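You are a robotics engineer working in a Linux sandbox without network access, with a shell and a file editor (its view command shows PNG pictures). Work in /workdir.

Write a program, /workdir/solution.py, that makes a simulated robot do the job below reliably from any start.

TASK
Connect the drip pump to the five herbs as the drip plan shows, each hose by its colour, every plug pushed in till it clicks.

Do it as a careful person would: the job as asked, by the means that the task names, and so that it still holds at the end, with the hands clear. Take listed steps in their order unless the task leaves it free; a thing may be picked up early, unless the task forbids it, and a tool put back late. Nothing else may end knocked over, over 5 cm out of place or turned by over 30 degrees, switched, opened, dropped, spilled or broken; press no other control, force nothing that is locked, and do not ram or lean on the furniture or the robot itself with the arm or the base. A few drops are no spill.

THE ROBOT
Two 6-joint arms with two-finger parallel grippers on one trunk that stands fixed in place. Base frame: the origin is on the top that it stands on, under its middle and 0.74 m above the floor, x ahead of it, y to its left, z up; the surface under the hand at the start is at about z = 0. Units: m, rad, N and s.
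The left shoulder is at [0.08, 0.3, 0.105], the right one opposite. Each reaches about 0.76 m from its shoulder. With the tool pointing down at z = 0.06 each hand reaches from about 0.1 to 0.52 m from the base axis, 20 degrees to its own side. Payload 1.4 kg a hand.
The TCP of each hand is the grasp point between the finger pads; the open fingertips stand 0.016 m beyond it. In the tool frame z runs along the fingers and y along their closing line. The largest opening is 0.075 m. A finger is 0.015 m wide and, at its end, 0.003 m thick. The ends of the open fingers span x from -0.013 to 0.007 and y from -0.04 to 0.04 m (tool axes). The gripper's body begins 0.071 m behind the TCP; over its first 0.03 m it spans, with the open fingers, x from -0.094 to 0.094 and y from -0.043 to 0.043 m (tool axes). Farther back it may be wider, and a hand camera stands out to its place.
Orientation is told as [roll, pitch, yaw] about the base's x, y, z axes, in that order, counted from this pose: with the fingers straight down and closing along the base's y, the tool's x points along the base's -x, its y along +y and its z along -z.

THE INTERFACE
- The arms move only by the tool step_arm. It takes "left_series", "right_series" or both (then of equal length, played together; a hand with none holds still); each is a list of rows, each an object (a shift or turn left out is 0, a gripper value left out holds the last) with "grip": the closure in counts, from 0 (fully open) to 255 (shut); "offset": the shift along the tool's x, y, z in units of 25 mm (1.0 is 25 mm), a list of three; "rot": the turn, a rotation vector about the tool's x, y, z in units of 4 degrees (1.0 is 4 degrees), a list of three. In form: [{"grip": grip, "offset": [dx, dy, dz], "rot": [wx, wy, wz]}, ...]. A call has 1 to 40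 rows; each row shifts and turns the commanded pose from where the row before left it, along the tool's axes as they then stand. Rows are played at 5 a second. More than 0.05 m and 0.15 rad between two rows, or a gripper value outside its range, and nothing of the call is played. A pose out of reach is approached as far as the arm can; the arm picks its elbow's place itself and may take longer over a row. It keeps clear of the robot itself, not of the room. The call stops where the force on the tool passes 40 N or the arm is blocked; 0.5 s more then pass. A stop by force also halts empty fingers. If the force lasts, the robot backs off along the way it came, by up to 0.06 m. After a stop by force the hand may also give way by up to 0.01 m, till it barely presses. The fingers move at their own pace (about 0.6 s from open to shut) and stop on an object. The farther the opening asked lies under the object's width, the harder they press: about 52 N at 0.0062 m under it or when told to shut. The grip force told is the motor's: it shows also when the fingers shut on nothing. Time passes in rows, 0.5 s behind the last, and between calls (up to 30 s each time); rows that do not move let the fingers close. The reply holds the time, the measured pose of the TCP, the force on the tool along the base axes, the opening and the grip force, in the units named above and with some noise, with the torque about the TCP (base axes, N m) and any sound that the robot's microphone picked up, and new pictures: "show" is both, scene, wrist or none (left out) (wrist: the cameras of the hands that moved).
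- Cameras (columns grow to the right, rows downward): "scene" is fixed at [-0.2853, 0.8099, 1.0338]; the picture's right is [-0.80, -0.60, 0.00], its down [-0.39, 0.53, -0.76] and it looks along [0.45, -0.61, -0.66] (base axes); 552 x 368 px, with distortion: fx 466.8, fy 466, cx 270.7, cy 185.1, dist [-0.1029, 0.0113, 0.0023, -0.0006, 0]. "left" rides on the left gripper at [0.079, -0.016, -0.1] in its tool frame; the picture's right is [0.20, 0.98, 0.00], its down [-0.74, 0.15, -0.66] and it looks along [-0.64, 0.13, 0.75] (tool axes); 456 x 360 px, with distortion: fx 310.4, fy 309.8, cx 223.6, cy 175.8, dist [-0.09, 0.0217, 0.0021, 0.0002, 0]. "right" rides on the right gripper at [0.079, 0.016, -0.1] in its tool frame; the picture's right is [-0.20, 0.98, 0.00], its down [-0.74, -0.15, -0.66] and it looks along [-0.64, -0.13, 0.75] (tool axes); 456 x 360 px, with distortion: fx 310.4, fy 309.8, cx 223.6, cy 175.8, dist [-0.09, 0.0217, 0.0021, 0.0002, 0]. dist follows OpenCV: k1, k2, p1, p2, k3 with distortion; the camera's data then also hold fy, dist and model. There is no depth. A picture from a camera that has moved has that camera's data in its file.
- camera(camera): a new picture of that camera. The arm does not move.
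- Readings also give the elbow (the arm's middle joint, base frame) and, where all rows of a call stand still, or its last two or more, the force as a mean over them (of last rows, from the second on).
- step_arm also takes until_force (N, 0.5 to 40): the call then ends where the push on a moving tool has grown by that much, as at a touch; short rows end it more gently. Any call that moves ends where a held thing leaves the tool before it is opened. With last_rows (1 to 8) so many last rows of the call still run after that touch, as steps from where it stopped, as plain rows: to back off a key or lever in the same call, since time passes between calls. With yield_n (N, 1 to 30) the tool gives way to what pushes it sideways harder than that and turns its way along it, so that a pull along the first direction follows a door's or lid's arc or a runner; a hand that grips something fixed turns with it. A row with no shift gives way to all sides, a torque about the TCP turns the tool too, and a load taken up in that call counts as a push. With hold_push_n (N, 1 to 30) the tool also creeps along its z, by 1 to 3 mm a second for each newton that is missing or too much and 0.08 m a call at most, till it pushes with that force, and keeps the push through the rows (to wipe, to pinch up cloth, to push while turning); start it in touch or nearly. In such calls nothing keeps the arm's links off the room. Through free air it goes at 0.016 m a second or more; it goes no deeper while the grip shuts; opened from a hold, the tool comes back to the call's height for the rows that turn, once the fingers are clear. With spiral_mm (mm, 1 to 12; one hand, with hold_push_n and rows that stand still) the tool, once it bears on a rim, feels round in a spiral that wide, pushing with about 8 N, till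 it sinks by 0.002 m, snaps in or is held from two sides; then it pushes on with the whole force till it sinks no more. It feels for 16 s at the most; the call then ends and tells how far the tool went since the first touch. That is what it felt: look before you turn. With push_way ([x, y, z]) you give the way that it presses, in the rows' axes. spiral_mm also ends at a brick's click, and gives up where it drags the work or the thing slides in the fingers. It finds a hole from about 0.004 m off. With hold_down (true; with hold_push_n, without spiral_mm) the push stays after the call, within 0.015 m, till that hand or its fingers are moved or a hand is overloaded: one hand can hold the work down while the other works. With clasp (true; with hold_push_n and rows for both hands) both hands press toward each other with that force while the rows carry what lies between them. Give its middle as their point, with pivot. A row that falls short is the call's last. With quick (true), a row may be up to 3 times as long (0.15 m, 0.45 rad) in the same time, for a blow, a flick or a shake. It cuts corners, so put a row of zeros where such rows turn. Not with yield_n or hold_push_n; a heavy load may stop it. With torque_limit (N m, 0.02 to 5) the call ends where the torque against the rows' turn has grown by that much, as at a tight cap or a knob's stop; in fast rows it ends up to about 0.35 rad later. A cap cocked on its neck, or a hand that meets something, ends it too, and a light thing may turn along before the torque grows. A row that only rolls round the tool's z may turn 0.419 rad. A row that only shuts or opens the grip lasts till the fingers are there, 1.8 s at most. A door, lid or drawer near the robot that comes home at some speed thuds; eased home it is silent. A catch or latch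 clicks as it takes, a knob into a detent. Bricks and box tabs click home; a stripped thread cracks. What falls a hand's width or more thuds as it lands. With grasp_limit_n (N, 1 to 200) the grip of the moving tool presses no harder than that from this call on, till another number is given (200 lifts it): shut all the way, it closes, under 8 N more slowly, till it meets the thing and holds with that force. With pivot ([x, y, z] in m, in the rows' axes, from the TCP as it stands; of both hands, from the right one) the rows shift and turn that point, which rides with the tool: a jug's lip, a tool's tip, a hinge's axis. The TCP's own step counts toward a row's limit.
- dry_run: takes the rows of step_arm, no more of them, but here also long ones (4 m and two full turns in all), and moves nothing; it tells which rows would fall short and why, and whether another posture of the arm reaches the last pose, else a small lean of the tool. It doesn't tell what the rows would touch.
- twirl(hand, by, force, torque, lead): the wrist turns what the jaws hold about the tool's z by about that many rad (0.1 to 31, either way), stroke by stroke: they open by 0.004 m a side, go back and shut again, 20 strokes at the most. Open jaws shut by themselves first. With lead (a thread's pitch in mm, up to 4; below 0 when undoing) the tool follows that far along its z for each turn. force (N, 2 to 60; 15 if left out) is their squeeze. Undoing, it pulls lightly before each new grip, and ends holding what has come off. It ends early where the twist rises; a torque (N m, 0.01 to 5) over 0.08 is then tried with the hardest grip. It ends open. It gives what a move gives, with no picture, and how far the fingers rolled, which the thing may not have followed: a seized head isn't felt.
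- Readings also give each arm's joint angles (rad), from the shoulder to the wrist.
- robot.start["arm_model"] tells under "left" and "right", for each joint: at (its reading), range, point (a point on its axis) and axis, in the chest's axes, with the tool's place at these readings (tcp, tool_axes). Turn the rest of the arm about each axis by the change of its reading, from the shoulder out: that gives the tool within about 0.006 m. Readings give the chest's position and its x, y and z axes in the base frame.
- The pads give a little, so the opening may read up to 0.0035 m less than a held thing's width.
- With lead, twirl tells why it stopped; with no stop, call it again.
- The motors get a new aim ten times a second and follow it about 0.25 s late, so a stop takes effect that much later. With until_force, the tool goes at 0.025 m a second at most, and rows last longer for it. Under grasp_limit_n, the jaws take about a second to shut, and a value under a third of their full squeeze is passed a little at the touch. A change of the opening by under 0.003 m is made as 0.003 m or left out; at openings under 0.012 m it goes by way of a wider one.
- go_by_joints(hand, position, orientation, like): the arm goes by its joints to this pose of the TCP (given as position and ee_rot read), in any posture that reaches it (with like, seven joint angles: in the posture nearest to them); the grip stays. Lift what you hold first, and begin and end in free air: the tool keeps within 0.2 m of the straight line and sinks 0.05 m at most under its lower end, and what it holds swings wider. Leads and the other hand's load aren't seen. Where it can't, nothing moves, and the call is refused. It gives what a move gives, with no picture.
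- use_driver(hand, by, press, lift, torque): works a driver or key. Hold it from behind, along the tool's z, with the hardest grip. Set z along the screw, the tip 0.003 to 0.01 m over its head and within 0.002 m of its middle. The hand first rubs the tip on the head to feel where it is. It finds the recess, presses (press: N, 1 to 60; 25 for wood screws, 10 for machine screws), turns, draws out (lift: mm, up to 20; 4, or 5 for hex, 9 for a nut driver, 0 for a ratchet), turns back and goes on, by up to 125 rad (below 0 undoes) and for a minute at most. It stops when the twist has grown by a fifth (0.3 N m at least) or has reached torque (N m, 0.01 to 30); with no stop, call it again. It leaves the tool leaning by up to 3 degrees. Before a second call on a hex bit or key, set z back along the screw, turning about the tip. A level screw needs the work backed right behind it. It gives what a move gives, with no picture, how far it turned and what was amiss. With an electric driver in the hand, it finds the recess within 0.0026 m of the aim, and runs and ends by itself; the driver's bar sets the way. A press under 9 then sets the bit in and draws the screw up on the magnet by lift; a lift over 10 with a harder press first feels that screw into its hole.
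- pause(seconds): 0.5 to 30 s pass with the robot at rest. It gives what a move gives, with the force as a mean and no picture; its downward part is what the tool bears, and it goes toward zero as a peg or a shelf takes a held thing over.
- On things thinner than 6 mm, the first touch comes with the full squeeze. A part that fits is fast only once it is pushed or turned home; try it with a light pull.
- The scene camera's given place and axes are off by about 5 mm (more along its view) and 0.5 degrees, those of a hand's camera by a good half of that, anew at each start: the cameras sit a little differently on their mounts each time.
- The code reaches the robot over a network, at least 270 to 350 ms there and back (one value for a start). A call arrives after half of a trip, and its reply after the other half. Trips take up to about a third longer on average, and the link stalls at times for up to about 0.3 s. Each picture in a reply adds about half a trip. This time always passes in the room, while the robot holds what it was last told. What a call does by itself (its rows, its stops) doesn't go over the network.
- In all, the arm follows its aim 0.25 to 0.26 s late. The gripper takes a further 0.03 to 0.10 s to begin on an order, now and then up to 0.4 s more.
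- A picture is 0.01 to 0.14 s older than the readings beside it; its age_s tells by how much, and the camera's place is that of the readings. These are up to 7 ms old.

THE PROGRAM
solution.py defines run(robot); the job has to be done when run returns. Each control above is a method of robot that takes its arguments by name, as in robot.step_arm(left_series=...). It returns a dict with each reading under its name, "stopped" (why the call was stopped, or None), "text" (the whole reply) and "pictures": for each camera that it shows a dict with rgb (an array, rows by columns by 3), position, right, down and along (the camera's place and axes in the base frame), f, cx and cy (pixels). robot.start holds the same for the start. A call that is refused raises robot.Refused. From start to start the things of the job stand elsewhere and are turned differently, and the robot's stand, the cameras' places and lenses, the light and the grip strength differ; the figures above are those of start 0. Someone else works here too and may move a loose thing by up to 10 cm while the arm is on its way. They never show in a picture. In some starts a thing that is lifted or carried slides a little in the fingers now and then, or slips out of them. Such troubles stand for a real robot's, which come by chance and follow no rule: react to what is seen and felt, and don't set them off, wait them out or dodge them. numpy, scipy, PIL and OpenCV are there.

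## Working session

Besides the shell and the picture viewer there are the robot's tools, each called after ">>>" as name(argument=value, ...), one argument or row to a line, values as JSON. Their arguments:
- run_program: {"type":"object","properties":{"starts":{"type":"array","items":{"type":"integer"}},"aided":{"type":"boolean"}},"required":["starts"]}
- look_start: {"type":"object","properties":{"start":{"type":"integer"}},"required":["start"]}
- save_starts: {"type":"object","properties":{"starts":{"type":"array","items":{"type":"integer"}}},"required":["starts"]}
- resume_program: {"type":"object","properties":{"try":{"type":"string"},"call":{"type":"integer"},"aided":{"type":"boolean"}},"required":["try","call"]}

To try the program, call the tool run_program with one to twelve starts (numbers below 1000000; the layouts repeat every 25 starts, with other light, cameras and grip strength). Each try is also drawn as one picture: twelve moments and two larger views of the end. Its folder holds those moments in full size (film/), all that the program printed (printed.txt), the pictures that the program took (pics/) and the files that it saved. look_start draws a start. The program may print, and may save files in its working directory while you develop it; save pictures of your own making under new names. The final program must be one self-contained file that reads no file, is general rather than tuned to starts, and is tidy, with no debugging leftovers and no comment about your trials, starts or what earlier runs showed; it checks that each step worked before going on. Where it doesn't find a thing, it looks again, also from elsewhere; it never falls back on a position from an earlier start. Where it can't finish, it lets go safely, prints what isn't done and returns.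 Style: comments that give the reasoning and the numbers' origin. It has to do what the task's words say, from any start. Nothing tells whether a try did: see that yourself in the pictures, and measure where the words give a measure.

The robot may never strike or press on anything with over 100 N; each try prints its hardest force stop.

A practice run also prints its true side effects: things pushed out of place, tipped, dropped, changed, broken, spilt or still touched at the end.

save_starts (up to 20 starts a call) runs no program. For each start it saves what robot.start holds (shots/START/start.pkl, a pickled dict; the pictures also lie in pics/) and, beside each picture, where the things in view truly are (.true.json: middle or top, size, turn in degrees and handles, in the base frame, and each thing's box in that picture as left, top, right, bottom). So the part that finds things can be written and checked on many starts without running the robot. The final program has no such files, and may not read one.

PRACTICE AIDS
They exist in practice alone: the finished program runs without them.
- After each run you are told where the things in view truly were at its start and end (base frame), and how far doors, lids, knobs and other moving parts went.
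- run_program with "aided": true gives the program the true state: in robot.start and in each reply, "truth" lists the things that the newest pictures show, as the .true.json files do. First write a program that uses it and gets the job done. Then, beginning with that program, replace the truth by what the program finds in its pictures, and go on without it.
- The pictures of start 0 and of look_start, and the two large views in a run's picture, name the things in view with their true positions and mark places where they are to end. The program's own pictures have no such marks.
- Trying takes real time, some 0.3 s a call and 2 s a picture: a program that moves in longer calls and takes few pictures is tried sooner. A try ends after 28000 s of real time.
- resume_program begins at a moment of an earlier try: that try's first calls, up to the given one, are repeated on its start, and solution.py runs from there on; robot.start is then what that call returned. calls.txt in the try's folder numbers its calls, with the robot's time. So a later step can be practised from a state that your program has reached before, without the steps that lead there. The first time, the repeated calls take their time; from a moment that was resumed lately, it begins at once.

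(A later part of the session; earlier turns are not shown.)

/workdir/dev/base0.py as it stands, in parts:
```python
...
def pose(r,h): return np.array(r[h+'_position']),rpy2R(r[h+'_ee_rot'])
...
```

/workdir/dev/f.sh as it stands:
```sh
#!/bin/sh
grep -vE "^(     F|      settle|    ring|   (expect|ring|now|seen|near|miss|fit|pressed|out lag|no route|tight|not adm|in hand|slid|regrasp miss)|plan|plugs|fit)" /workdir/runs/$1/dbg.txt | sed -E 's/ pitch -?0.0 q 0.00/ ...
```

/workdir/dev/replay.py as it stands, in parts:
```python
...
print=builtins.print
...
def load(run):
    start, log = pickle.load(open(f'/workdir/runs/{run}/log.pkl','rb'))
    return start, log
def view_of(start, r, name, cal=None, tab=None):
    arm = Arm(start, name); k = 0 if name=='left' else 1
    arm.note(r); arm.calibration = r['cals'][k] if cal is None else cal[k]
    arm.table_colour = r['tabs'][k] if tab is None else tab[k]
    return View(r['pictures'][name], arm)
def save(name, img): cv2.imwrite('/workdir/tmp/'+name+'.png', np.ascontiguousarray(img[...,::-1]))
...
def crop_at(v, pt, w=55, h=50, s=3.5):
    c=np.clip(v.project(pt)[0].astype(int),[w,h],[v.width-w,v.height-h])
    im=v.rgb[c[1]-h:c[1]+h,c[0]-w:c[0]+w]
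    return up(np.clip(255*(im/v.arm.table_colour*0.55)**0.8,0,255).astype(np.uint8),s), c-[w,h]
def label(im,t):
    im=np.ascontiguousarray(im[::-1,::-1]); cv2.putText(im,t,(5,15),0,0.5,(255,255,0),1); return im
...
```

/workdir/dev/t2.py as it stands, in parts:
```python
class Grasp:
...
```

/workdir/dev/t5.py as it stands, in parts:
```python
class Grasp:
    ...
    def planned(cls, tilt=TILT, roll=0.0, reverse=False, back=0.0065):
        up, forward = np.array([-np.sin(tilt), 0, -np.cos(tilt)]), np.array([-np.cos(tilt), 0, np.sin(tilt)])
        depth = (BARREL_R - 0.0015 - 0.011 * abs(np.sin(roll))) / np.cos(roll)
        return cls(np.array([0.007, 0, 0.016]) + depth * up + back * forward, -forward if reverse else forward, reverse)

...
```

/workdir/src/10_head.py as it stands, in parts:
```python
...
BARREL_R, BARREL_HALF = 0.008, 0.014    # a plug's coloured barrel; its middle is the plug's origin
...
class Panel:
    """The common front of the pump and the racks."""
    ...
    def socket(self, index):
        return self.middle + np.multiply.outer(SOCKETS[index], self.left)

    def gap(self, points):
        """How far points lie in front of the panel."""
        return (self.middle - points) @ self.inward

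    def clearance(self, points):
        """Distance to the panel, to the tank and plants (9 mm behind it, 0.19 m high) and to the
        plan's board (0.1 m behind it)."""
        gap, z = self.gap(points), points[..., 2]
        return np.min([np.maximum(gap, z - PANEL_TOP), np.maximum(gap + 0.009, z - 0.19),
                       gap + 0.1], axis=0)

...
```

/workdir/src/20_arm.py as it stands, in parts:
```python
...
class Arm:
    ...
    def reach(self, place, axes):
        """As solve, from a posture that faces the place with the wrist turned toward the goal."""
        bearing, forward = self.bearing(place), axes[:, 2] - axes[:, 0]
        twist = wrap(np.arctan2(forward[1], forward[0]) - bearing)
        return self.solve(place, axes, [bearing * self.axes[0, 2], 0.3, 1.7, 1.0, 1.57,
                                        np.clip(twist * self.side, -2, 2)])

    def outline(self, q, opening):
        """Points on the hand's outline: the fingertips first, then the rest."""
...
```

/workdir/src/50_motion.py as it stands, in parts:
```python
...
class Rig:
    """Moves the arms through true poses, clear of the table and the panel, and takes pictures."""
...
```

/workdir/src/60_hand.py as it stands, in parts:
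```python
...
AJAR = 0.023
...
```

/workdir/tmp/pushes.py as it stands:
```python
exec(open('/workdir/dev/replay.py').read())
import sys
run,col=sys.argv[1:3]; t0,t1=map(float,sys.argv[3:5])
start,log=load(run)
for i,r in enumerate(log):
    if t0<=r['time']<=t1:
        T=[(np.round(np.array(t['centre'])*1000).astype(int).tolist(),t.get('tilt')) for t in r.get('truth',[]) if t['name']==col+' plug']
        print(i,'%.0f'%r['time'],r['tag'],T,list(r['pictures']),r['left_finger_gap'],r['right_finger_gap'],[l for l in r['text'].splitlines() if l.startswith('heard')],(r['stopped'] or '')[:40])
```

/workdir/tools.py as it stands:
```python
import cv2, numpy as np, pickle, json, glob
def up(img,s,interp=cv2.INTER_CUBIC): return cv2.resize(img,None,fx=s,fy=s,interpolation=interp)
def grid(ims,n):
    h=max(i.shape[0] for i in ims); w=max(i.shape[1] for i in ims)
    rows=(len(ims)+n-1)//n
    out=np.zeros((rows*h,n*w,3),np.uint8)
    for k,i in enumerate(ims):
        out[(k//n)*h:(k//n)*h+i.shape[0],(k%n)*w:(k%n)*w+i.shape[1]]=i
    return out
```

View /workdir/tmp/p.png

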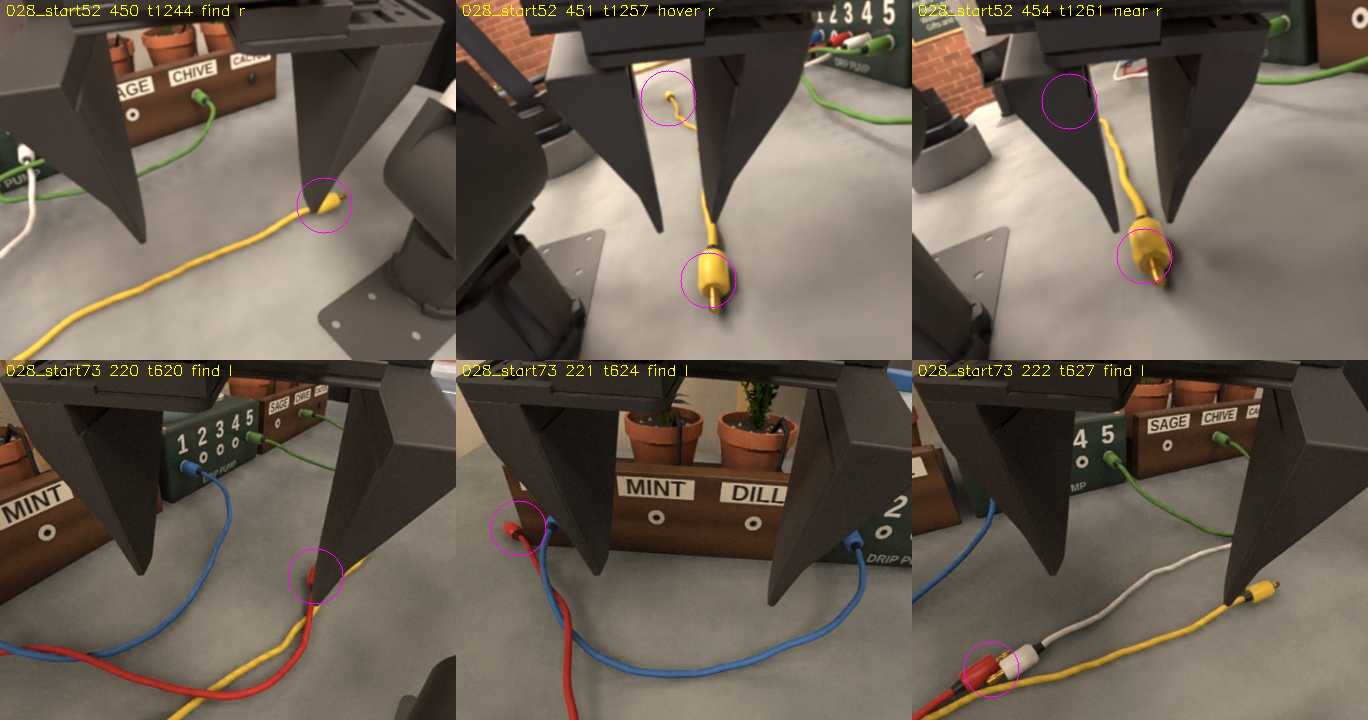

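```bash
cd /workdir && grep -h -B12 "sits badly" runs/028_start{50,57,61,64}/dbg.txt | grep -E "   (fit|near|miss|expect|in hand)|badly" | cut -c1-125; python - <<'E'
exec(open('/workdir/dev/replay.py').read())
start,log=load('028_start69')
class R: pass
R.start=start
rig=Rig(R); r=log[40]
for k,a in enumerate(rig.arms): a.calibration=r['cals'][k]
rig.panel=Panel(*r['panel']); arm=rig.arms[0]; P=rig.panel
for tilt in (41,39,37,35):
  for back in (0,0.004):
    g=Grasp.planned(np.radians(tilt)); g.seat=g.seat-back*g.axis
    q,miss=arm.reach(*g.pose(P.socket(1)-BARREL_HALF*P.inward,P.yaw))
    pts=arm.outline(q,AJAR); c=P.clearance(pts); i=c.argmin()
    print(tilt,back,i,np.round(c[i]*1000,1),np.round(P.gap(pts[i])*1000,1),np.round(pts[i,2]*1000), np.round(c[:20:2]*1000))
E
```

```text
   fit  blue [223.  14.   8.] yaw -90 pitch 5.6 q 0.58 ERR [ 2. -7. -0.] pitch 0.6
   near blue [222.  13.  10.] yaw -89 pitch 4.8 q 0.63
   miss [-0.2  1.6 -2.6]
   expect  seat [ 2.9  0.  16.6] tilt 37.3 skew 0.0 roll 0 gap 0.0154
   in hand seat [ 5.6 -0.  12.8] tilt 37.3 skew 0.1 roll 0 q 0.54 turned 0.6 q 0.55 ERR [ 2. -5. -1.] pitch -2.3
Trying again: the blue plug sits badly in the fingers.
   fit  red [316. -76.   8.] yaw -66 pitch 3.2 q 0.60 ERR [ 3. -3. -2.] pitch -0.8
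   near red [318. -76.   9.] yaw -65 pitch 3.6 q 0.64
   miss [-1.2  0.1 -1.4]
   expect  seat [ 0.2  0.  16.5] tilt 37.6 skew 0.0 roll 0 gap 0.016
   in hand seat [ 2.6  0.7 13.5] tilt 37.3 skew 0.1 roll 0 q 0.49 turned 2.6 q 0.49 ERR [3. 2. 1.] pitch 0.3
Trying again: the red plug sits badly in the fingers.
   fit  green [ 301. -243.    8.] yaw -81 pitch -0.3 q 0.52 ERR [ 2. -3.  0.] pitch -0.3
   near green [ 301. -246.    8.] yaw -82 pitch 1.1 q 0.53
   miss [0.4 0.9 0.7]
   expect  seat [-0.4  0.  14.7] tilt 20.6 skew 0.0 roll 0 gap 0.0155
   expect  seat [-2.1  0.  15. ] tilt 40.8 skew 0.0 roll 0 gap 0.0155
   in hand seat [-2.3 -0.2  9.3] tilt 40.9 skew 0.3 roll 0 q 0.36 turned 13.1 q 0.46 ERR [ 9. -1. -5.] pitch -20.1
Trying again: the green plug sits badly in the fingers.
   fit  green [318. 145.   8.] yaw 73 pitch 0.8 q 0.46 ERR [ 3. -1.  0.] pitch 0.8
   near green [318. 145.   8.] yaw 73 pitch 1.0 q 0.48
   miss [1.3 3.5 0.5]
   expect  seat [-3.8  0.  16.3] tilt 20.3 skew 0.0 roll 0 gap 0.016
   expect  seat [-1.1  0.  14. ] tilt 41.4 skew 0.0 roll 0 gap 0.0156
   in hand seat [ 2.5  0.3 12.1] tilt 41.4 skew -0.1 roll 0 q 0.33 turned 14.4 q 0.46 ERR [-2. -7. -5.] pitch -21.0
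Trying again: the green plug sits badly in the fingers.
   fit  yellow [ 179. -226.   10.] yaw -93 pitch 3.7 q 0.63 ERR [ -0. -10.   1.] pitch 0.7
   near yellow [ 180. -226.   13.] yaw -93 pitch 3.5 q 0.63
   miss [-0.8  0.4 -3.8]
   expect  seat [ 1.6  0.  17.6] tilt 38.2 skew 0.0 roll 0 gap 0.015
   in hand seat [ 5.1  0.  13.2] tilt 38.3 skew -0.2 roll 0 q 0.57 turned -2.1 q 0.58 ERR [-0. -5.  3.] pitch 2.9
Trying again: the yellow plug sits badly in the fingers.
   fit  yellow [142. 193.   9.] yaw 110 pitch 5.8 q 0.56 ERR [1. 4. 0.] pitch 1.8
   near yellow [138. 196.  13.] yaw 109 pitch 5.2 q 0.63
   miss [ 0.4  0.5 -2.2]
   expect  seat [ 0.4  0.  17.7] tilt 36.3 skew 0.0 roll 0 gap 0.0153
   in hand seat [ 3.3 -0.8 14.5] tilt 36.5 skew 0.4 roll 0 q 0.50 turned -4.9 q 0.53 ERR [ 6. -7. -1.] pitch -0.2
Trying again: the yellow plug sits badly in the fingers.
   fit  yellow [128. 132.  10.] yaw 103 pitch 2.6 q 0.61 ERR [-1.  6.  1.] pitch -1.4
   near yellow [128. 133.  12.] yaw 108 pitch 3.5 q 0.54
   miss [-0.3 -0.1 -0.9]
   expect  seat [-0.6  0.  16.6] tilt 37.7 skew 0.0 roll 0 gap 0.0152
   in hand seat [ 2.3  0.  12.9] tilt 37.7 skew 0.3 roll 0 q 0.56 turned -0.7 q 0.57 ERR [-1.  2.  0.] pitch -0.9
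Trying again: the yellow plug sits badly in the fingers.
41 0 14 5.9 -3.1 165.0 [ 20.  11.  13.  14.  44.  70.  92.   6.  29. 103.]
41 0.004 14 1.9 -7.1 165.0 [16.  7.  9. 11. 40. 66. 88.  2. 25. 99.]
39 0 14 1.8 -7.2 165.0 [20. 11. 11. 13. 43. 68. 89.  2. 24. 95.]
39 0.004 14 -2.2 -11.2 165.0 [16.  7.  7.  9. 39. 64. 85. -2. 20. 91.]
37 0 14 -2.3 -11.3 164.0 [20. 11. 10. 11. 42. 66. 87. -2. 19. 88.]
37 0.004 14 -6.3 -15.3 164.0 [16.  7.  6.  7. 38. 62. 83. -6. 15. 84.]
35 0 14 -6.4 -15.4 162.0 [20. 11.  9.  8. 41. 64. 84. -6. 13. 80.]
35 0.004 14 -10.4 -19.4 162.0 [ 16.   7.   5.   4.  37.  60.  80. -10.   9.  76.]
```

```bash
cd /workdir && python - <<'E'
import glob,re,numpy as np
ok=[];bad=[];near=[]
for f in glob.glob('runs/02[678]_*/dbg.txt'):
    L=[l for l in open(f) if not l.startswith('      settle')]
    for i,l in enumerate(L[:-1]):
        if l.startswith('   miss'):
            v=[float(x) for x in re.findall(r'-?\d+\.?\d*',l)]
            good=L[i+1].startswith('   expect')
            (ok if good else bad).append(v[2])
            if L[i-1].startswith('   near'): near.append((float(L[i-1].split()[-1]),good))
print(len(ok),np.sort(ok)[:25]); print(np.sort(bad))
near=np.array(near)
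for lo,hi in ((0,.3),(.3,.35),(.35,.38),(.38,.45),(.45,1)):
    m=(near[:,0]>lo)&(near[:,0]<=hi); print(lo,hi,m.sum(),near[m,1].sum())
E
python tmp/sp2.py 028 | tail -32
```

```text
495 [-7.7 -6.7 -6.3 -5.9 -5.1 -5.  -4.9 -4.7 -4.6 -4.6 -4.5 -4.5 -4.4 -4.3
 -4.2 -4.2 -4.1 -4.  -4.  -3.9 -3.9 -3.9 -3.9 -3.8 -3.8]
[-12.7  -8.6  -8.2  -6.9  -6.9  -6.9  -6.8  -6.7  -6.6  -6.2  -5.8  -5.8
  -5.5  -5.   -4.5  -2.4  -2.4  -2.3  -2.3  -2.1  -2.1  -2.   -1.9  -1.9
  -1.9  -1.8  -1.7  -1.7   0.1]
0 0.3 10 6.0
0.3 0.35 10 7.0
0.35 0.38 6 5.0
0.38 0.45 18 15.0
0.45 1 390 384.0
OK  x 0.416 z 0.051  8.5  0.5 -0.6 | -0.9  5.2  1.4 | 10.4s  stopped in row 3 (right hand): it sank and bears again, or is held from two sides; the commanded pose is now the measured one 
OK  x 0.413 z 0.049 -0.5  1.  -1.1 | -0.2  5.5  2.3 | 6.4s  stopped in row 3 (right hand): it sank and bears again, or is held from two sides; the commanded pose is now the measured one 
OK  x 0.419 z 0.050  8.8 -1.9 -0.1 | 0.1 2.6 0.  | 5.1s snap stopped in row 3 (left hand): it sank and bears again, or is held from two sides; the commanded pose is now the measured one 
OK  x 0.414 z 0.052  8.1  0.4 -0.1 |  3.5  6.4 -0.2 | 11.2s  stopped in row 3 (left hand): it sank and bears again, or is held from two sides; the commanded pose is now the measured one 
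OK  x 0.419 z 0.050 10.7 -0.2 -0.5 | 0.3 2.1 0.  | 4.0s snap stopped in row 3 (left hand): it sank and bears again, or is held from two sides; the commanded pose is now the measured one 
OK  x 0.419 z 0.051 10.4 -0.4 -0.3 |  3.   4.  -0.9 | 12.2s snap stopped in row 3 (left hand): it sank and bears again, or is held from two sides; the commanded pose is now the measured one 
OK  x 0.414 z 0.051  8.2 -0.  -2.9 | 4.  9.  3.1 | 18.7s   ['the left tool went since the first touch: [0.0049, -0.0017, 0.003]']
OK  x 0.412 z 0.049 11.4  0.7 -5.3 |  1.5  3.2 -0.7 | 5.1s  stopped in row 3 (left hand): it sank and bears again, or is held from two sides; the commanded pose is now the measured one 
OK  x 0.413 z 0.051  9.7  0.7 -2.  |  1.4  4.7 -2.2 | 5.5s  stopped in row 3 (left hand): it sank and bears again, or is held from two sides; the commanded pose is now the measured one 
OK  x 0.411 z 0.052  7.  -0.7 -3.1 | -2.2  6.5  2.8 | 7.7s  stopped in row 3 (right hand): it sank and bears again, or is held from two sides; the commanded pose is now the measured one 
OK  x 0.414 z 0.051 3.5 0.2 1.7 | -0.1  2.3 -0.1 | 5.2s  stopped in row 3 (right hand): it sank and bears again, or is held from two sides; the commanded pose is now the measured one 
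OK  x 0.411 z 0.052  5.  -0.6 -1.7 | -0.4 11.5  1.7 | 18.7s   ['the right tool went since the first touch: [0.0036, 0.0, 0.0052]']
OK  x 0.413 z 0.050  7.7 -2.5 -3.9 | 1.1 7.  3.2 | 18.9s   ['the right tool went since the first touch: [0.0044, -0.0015, 0.0017]']
OK  x 0.414 z 0.050  5.6  0.9 -3.6 |  4.2  7.8 -1.4 | 10.4s  stopped in row 3 (left hand): it sank and bears again, or is held from two sides; the commanded pose is now the measured one 
OK  x 0.412 z 0.050  3.5 -1.5 -1.6 | -1.2  3.1  1.1 | 6.5s  stopped in row 3 (right hand): it sank and bears again, or is held from two sides; the commanded pose is now the measured one 
OK  x 0.415 z 0.051  3.9  0.6 -0.4 |  1.2  8.4 -1.3 | 11.5s  stopped in row 3 (left hand): it sank and bears again, or is held from two sides; the commanded pose is now the measured one 
OK  x 0.413 z 0.051  6.8  0.5 -2.2 |  1.6  4.  -2.1 | 5.8s  stopped in row 3 (left hand): it sank and bears again, or is held from two sides; the commanded pose is now the measured one 
BAD x 0.407 z 0.047  0.1  0.1 -7.6 | -1.1 14.  -0.5 | 18.9s   ['the left tool went since the first touch: [0.0021, -0.0009, 0.0042]']
OK  x 0.419 z 0.051 11.8  1.2 -0.8 |  0.5  4.4 -0.3 | 9.8s snap stopped in row 3 (left hand): it sank and bears again, or is held from two sides; the commanded pose is now the measured one 
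OK  x 0.413 z 0.050  4.6 -0.6 -0.1 |  0.2  3.1 -0.5 | 4.0s  stopped in row 3 (left hand): it sank and bears again, or is held from two sides; the commanded pose is now the measured one 
OK  x 0.419 z 0.051 9.9 0.4 0.3 | 0.9 3.3 0.4 | 5.8s snap stopped in row 3 (right hand): it sank and bears again, or is held from two sides; the commanded pose is now the measured one 
OK  x 0.414 z 0.051 5.4 0.3 0.4 | -2.7  5.7  2.8 | 12.1s  stopped in row 3 (right hand): it sank and bears again, or is held from two sides; the commanded pose is now the measured one 
OK  x 0.415 z 0.051 6.1 0.3 1.  | -0.1  5.3  0.9 | 9.3s  stopped in row 3 (left hand): it sank and bears again, or is held from two sides; the commanded pose is now the measured one 
OK  x 0.415 z 0.051 10.8  0.4 -0.1 |  2.4  4.6 -1.7 | 12.3s  stopped in row 3 (left hand): it sank and bears again, or is held from two sides; the commanded pose is now the measured one 
OK  x 0.415 z 0.052  6.7 -1.  -1.  |  3.5 10.9  0.6 | 18.2s   ['the right tool went since the first touch: [0.0053, -0.0008, 0.0031]']
OK  x 0.415 z 0.049 10.9 -0.4 -3.2 | -0.8  4.7  1.7 | 9.2s  stopped in row 3 (right hand): it sank and bears again, or is held from two sides; the commanded pose is now the measured one 
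OK  x 0.414 z 0.051 4.6 0.1 0.  |  0.4  7.7 -0.2 | 12.5s  stopped in row 3 (left hand): it sank and bears again, or is held from two sides; the commanded pose is now the measured one 
OK  x 0.415 z 0.051  7.7 -0.1 -0.2 |  2.1  6.  -2.6 | 11.8s  stopped in row 3 (left hand): it sank and bears again, or is held from two sides; the commanded pose is now the measured one 
OK  x 0.419 z 0.050 11.6 -0.7 -1.  |  0.5  2.5 -0.6 | 5.4s snap stopped in row 3 (left hand): it sank and bears again, or is held from two sides; the commanded pose is now the measured one 
OK  x 0.413 z 0.050  3.4  0.8 -2.1 | -0.1 11.1 -4.2 | 18.4s   ['the left tool went since the first touch: [0.0056, 0.0014, -0.0001]']
OK  x 0.419 z 0.050 12.3  0.2  1.1 | -0.1  1.3  0.8 | 4.3s snap stopped in row 3 (right hand): it sank and bears again, or is held from two sides; the commanded pose is now the measured one 
OK  x 0.413 z 0.051 4.2 0.3 1.5 | -0.6  2.8  1.9 | 3.9s  stopped in row 3 (right hand): it sank and bears again, or is held from two sides; the commanded pose is now the measured one 
```

```bash
cd /workdir && python tmp/pushes.py 028_start52 yellow 2140 2290 | sed -E 's/\(\[4[0-9]+, [34][0-9], [0-9]+\], [0-9]+\),? ?//' | cut -c1-120 | awk 'NR<=44'; python tmp/pushes.py 028_start52 white 320 1700 | sed -E 's/\(\[4[0-9]+, 1[78][0-9], [0-9]+\], [0-9]+\),? ?//' | awk '{k=$4 $5 $6 $7; if(k!=p || index($0,"heard"))print; p=k}' | cut -c1-100 | head -30
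```

```text
728 2141 spiral [([413, -181, 49], 93)] [] 0.075 0.015 [] 
729 2142 push [([413, -180, 48], 97)] [] 0.075 0.015 [] 
730 2144 push [([413, -180, 47], 97)] [] 0.075 0.015 [] 
731 2145 push [([413, -180, 47], 97)] [] 0.075 0.015 [] 
732 2148 push [([413, -180, 48], 95)] [] 0.075 0.015 [] 
733 2150 push [([414, -180, 48], 95)] [] 0.075 0.015 [] 
734 2153 push [([415, -180, 49], 92)] [] 0.075 0.0147 [] 
735 2155 push [([415, -180, 49], 92)] [] 0.075 0.0147 [] 
736 2157 regrasp [([415, -180, 49], 93)] [] 0.075 0.0226 [] 
737 2159 regrasp [([415, -180, 49], 93)] [] 0.075 0.0227 [] 
738 2161 regrasp [([415, -180, 49], 93)] [] 0.075 0.0227 [] 
739 2162 regrasp [([415, -180, 49], 93)] [] 0.075 0.0227 [] 
740 2162 regrasp [([415, -180, 49], 93)] ['right'] 0.075 0.0227 [] 
741 2164 shut [([415, -180, 49], 93)] [] 0.075 0.0146 [] 
742 2166 push [([415, -180, 49], 93)] [] 0.075 0.0146 [] 
743 2167 push [([415, -180, 49], 93)] [] 0.075 0.0146 [] 
744 2169 push [([415, -180, 49], 93)] [] 0.075 0.0146 [] 
745 2172 push [([415, -180, 49], 92)] [] 0.075 0.0146 [] 
746 2173 push [([415, -180, 49], 92)] [] 0.075 0.0146 [] 
747 2176 push [([416, -180, 50], 91)] [] 0.075 0.0146 [] 
748 2178 push [([416, -180, 50], 91)] [] 0.075 0.0146 [] 
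749 2181 push [([416, -180, 49], 92)] [] 0.075 0.0146 [] 
750 2183 push [([416, -180, 50], 92)] [] 0.075 0.0146 [] 
751 2186 push [([419, -180, 50], 89)] [] 0.075 0.0146 ['heard: snap'] 
752 2189 push [([419, -180, 51], 87)] [] 0.075 0.0146 [] 
753 2190 push [([416, -180, 49], 93)] [] 0.075 0.0225 [] 
754 2192 away [([416, -180, 49], 93)] [] 0.075 0.0225 [] 
755 2195 check [([416, -180, 49], 93)] ['right'] 0.075 0.075 [] 
756 2198 check [([416, -180, 49], 93)] ['right'] 0.075 0.075 [] 
757 2202 check [([416, -180, 49], 93)] ['right'] 0.075 0.075 [] 
758 2205 check [([416, -180, 49], 93)] ['right'] 0.075 0.075 [] 
759 2208 check [([416, -180, 49], 93)] ['right'] 0.075 0.075 [] 
760 2212 check [([416, -180, 49], 93)] ['right'] 0.075 0.075 [] 
761 2215 check [([416, -180, 49], 93)] ['right'] 0.075 0.075 [] 
762 2221 hover [([416, -180, 49], 93)] [] 0.075 0.075 [] 
763 2226 check [([416, -180, 49], 93)] ['left'] 0.075 0.075 [] 
764 2229 check [([416, -180, 49], 93)] ['left'] 0.075 0.075 [] 
765 2233 check [([416, -180, 49], 93)] ['left'] 0.075 0.075 [] 
766 2238 hover [([416, -180, 49], 93)] [] 0.075 0.075 [] 
767 2242 check [([416, -180, 49], 93)] ['right'] 0.075 0.075 [] 
768 2246 regrasp [([416, -180, 49], 93)] [] 0.075 0.0231 [] 
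769 2248 regrasp [([416, -180, 49], 93)] [] 0.075 0.0231 [] 
770 2250 regrasp [([416, -180, 49], 93)] [] 0.075 0.023 [] 
771 2251 regrasp [([416, -180, 49], 92)] [] 0.075 0.0231 [] 
104 320 before [([400, -39, 55], 97)] [] 0.0146 0.075 [] 
105 325 spiral [([414, -39, 50], 91)] [] 0.0146 0.075 [] stopped in row 3 (left hand): it sank an
107 328 push [([414, -40, 48], 95)] [] 0.0146 0.075 [] 
109 331 push [([414, -40, 48], 96)] [] 0.0146 0.075 [] 
110 334 push [([415, -40, 49], 94)] [] 0.0146 0.075 [] 
111 335 push [([419, -40, 49], 93)] [] 0.0146 0.075 ['heard: snap'] 
112 337 push [([419, -40, 49], 92)] [] 0.0146 0.075 [] 
134 386 spiral [([419, -40, 49], 92)] [] 0.0147 0.075 ['heard: snap'] stopped in row 3 (left hand): 
151 431 spiral [([419, -40, 49], 92)] [] 0.0148 0.075 ['heard: snap'] stopped in row 3 (left hand): 
176 488 spiral [([419, -40, 49], 92)] [] 0.075 0.0147 ['heard: snap'] stopped in row 3 (right hand):
191 531 carry [([419, -40, 50], 91)] [] 0.075 0.0156 [] 
197 547 spiral [([419, -40, 50], 91)] [] 0.075 0.015 ['heard: snap'] stopped in row 3 (right hand): 
212 594 put [([419, -40, 49], 92)] [] 0.0113 0.0229 ['heard: thud'] stopped in row 12 (left hand): t
277 782 push [([419, -40, 49], 92)] [] 0.0146 0.0229 ['heard: snap'] 
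292 823 put [([419, -39, 50], 90)] [] 0.075 0.0038 [] 
293 828 put [([418, -39, 50], 90)] [] 0.075 0.0036 [] 
294 829 put [([417, -39, 50], 91)] [] 0.075 0.0218 [] 
297 838 find [([417, -40, 49], 92)] ['right'] 0.075 0.075 [] 
306 869 near [([417, -40, 49], 93)] [] 0.075 0.0241 [] 
308 872 down [([417, -40, 49], 94)] [] 0.075 0.0239 [] 
311 879 carry [([417, -40, 49], 93)] [] 0.075 0.0146 [] 
312 880 carry [([417, -40, 49], 94)] [] 0.075 0.0138 [] 
313 882 low [([417, -40, 49], 95)] [] 0.075 0.0138 [] 
315 886 low [([417, -40, 49], 94)] [] 0.075 0.0138 [] 
316 888 put [([417, -40, 49], 93)] [] 0.075 0.0137 [] 
319 892 away [([417, -40, 50], 89)] [] 0.075 0.0227 [] 
320 895 find [([417, -40, 50], 91)] ['right'] 0.075 0.0747 [] 
326 921 near [([417, -40, 49], 92)] [] 0.075 0.0231 [] 
329 926 down [([417, -40, 49], 93)] [] 0.075 0.0234 [] 
332 932 put [([417, -40, 49], 92)] [] 0.075 0.0152 [] 
```

```bash
cd /workdir; cat > tmp/unlatch.py <<'E'
exec(open('/workdir/dev/replay.py').read())
import sys
tot=0
for d in sorted(sum((glob.glob(f'/workdir/runs/{n}_*') for n in sys.argv[1:]),[])):
    run=d.split('/')[-1]
    try: start,log=load(run)
    except Exception as e: print(run,'no log'); continue
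    st={}
    for i,r in enumerate(log):
        for t in r.get('truth',[]):
            if t['name'].endswith('plug'):
                x,y,z=np.round(np.array(t['centre'])*1000)
                if abs(z-50)<4 and 408<x<421:
                    k=(t['name'],int(round(y/10)))
                    if x>=419 and st.get(k)!='home':
                        tot+=k not in st; st[k]='home'
                    elif x<=417 and st.get(k)=='home':
                        st[k]='out'; print(run,i,int(r['time']),r['tag'],k,x,t['tilt'],[l for l in r['text'].splitlines() if l.startswith('heard')])
    e=[k for k in st if st[k]=='out']
    if e: print('   END out',run,e)
print(tot)
E
python tmp/unlatch.py 025 026 027 028
```

```text
025_start4 no log
025_start6 no log
026_start1 no log
026_start10 no log
026_start12 no log
026_start13 no log
026_start16 no log
026_start3 no log
026_start4 no log
026_start5 no log
026_start6 no log
026_start9 no log
027_start17 no log
027_start19 no log
027_start20 no log
027_start22 no log
027_start24 no log
027_start27 no log
027_start29 no log
027_start30 no log
027_start32 no log
027_start39 no log
027_start46 no log
027_start48 no log
028_start52 294 828 put ('white plug', -4) 417.0 91 []
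028_start52 753 2190 push ('yellow plug', -18) 416.0 93 []
   END out 028_start52 [('white plug', -4)]
91
```

```bash
cd /workdir && cat > tmp/checkset.py <<'E'
exec(open('/workdir/dev/replay.py').read())
import sys
data=[]
for d in sorted(glob.glob(f'/workdir/runs/{sys.argv[1]}_*')):
    run=d.split('/')[-1]; start,log=load(run); start=dict(start,pictures={})
    for i,r in enumerate(log):
        if r['tag']=='check' and r['pictures']:
            name=list(r['pictures'])[0]; v=view_of(start,r,name); P=Panel(*r['panel'])
            idx=int(np.argmin(np.abs((P.socket(slice(None))-v.tool[0])@P.left)))
            T=[t for t in r.get('truth',[]) if t['name'].endswith('plug') and np.linalg.norm(np.array(t['centre'])-P.socket(idx)+[.012,0,0])<0.02]
            if T: data.append((run,i,start,r,name,idx,T[0]['name'].split()[0],T[0]['centre'][0],T[0]['tilt']))
pickle.dump(data,open(f'tmp/checks{sys.argv[1]}.pkl','wb')); print(len(data))
E
python tmp/checkset.py 028; cat > tmp/checkview.py <<'E'
exec(open('/workdir/dev/replay.py').read())
data=pickle.load(open('tmp/checks028.pkl','rb'))
data.sort(key=lambda d:d[7]); ims=[]
for run,i,start,r,name,idx,col,x,tilt in data[:8]+data[10::10]:
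    v=view_of(start,r,name); P=Panel(*r['panel'])
    im,o=crop_at(v,P.socket(idx)-0.01*P.inward,32,40,4.5)
    ims.append(label(im,f'{run[9:]} {idx} {x} {tilt}'))
save('p',grid(ims,6))
E
python tmp/checkview.py
```

```text
134
```

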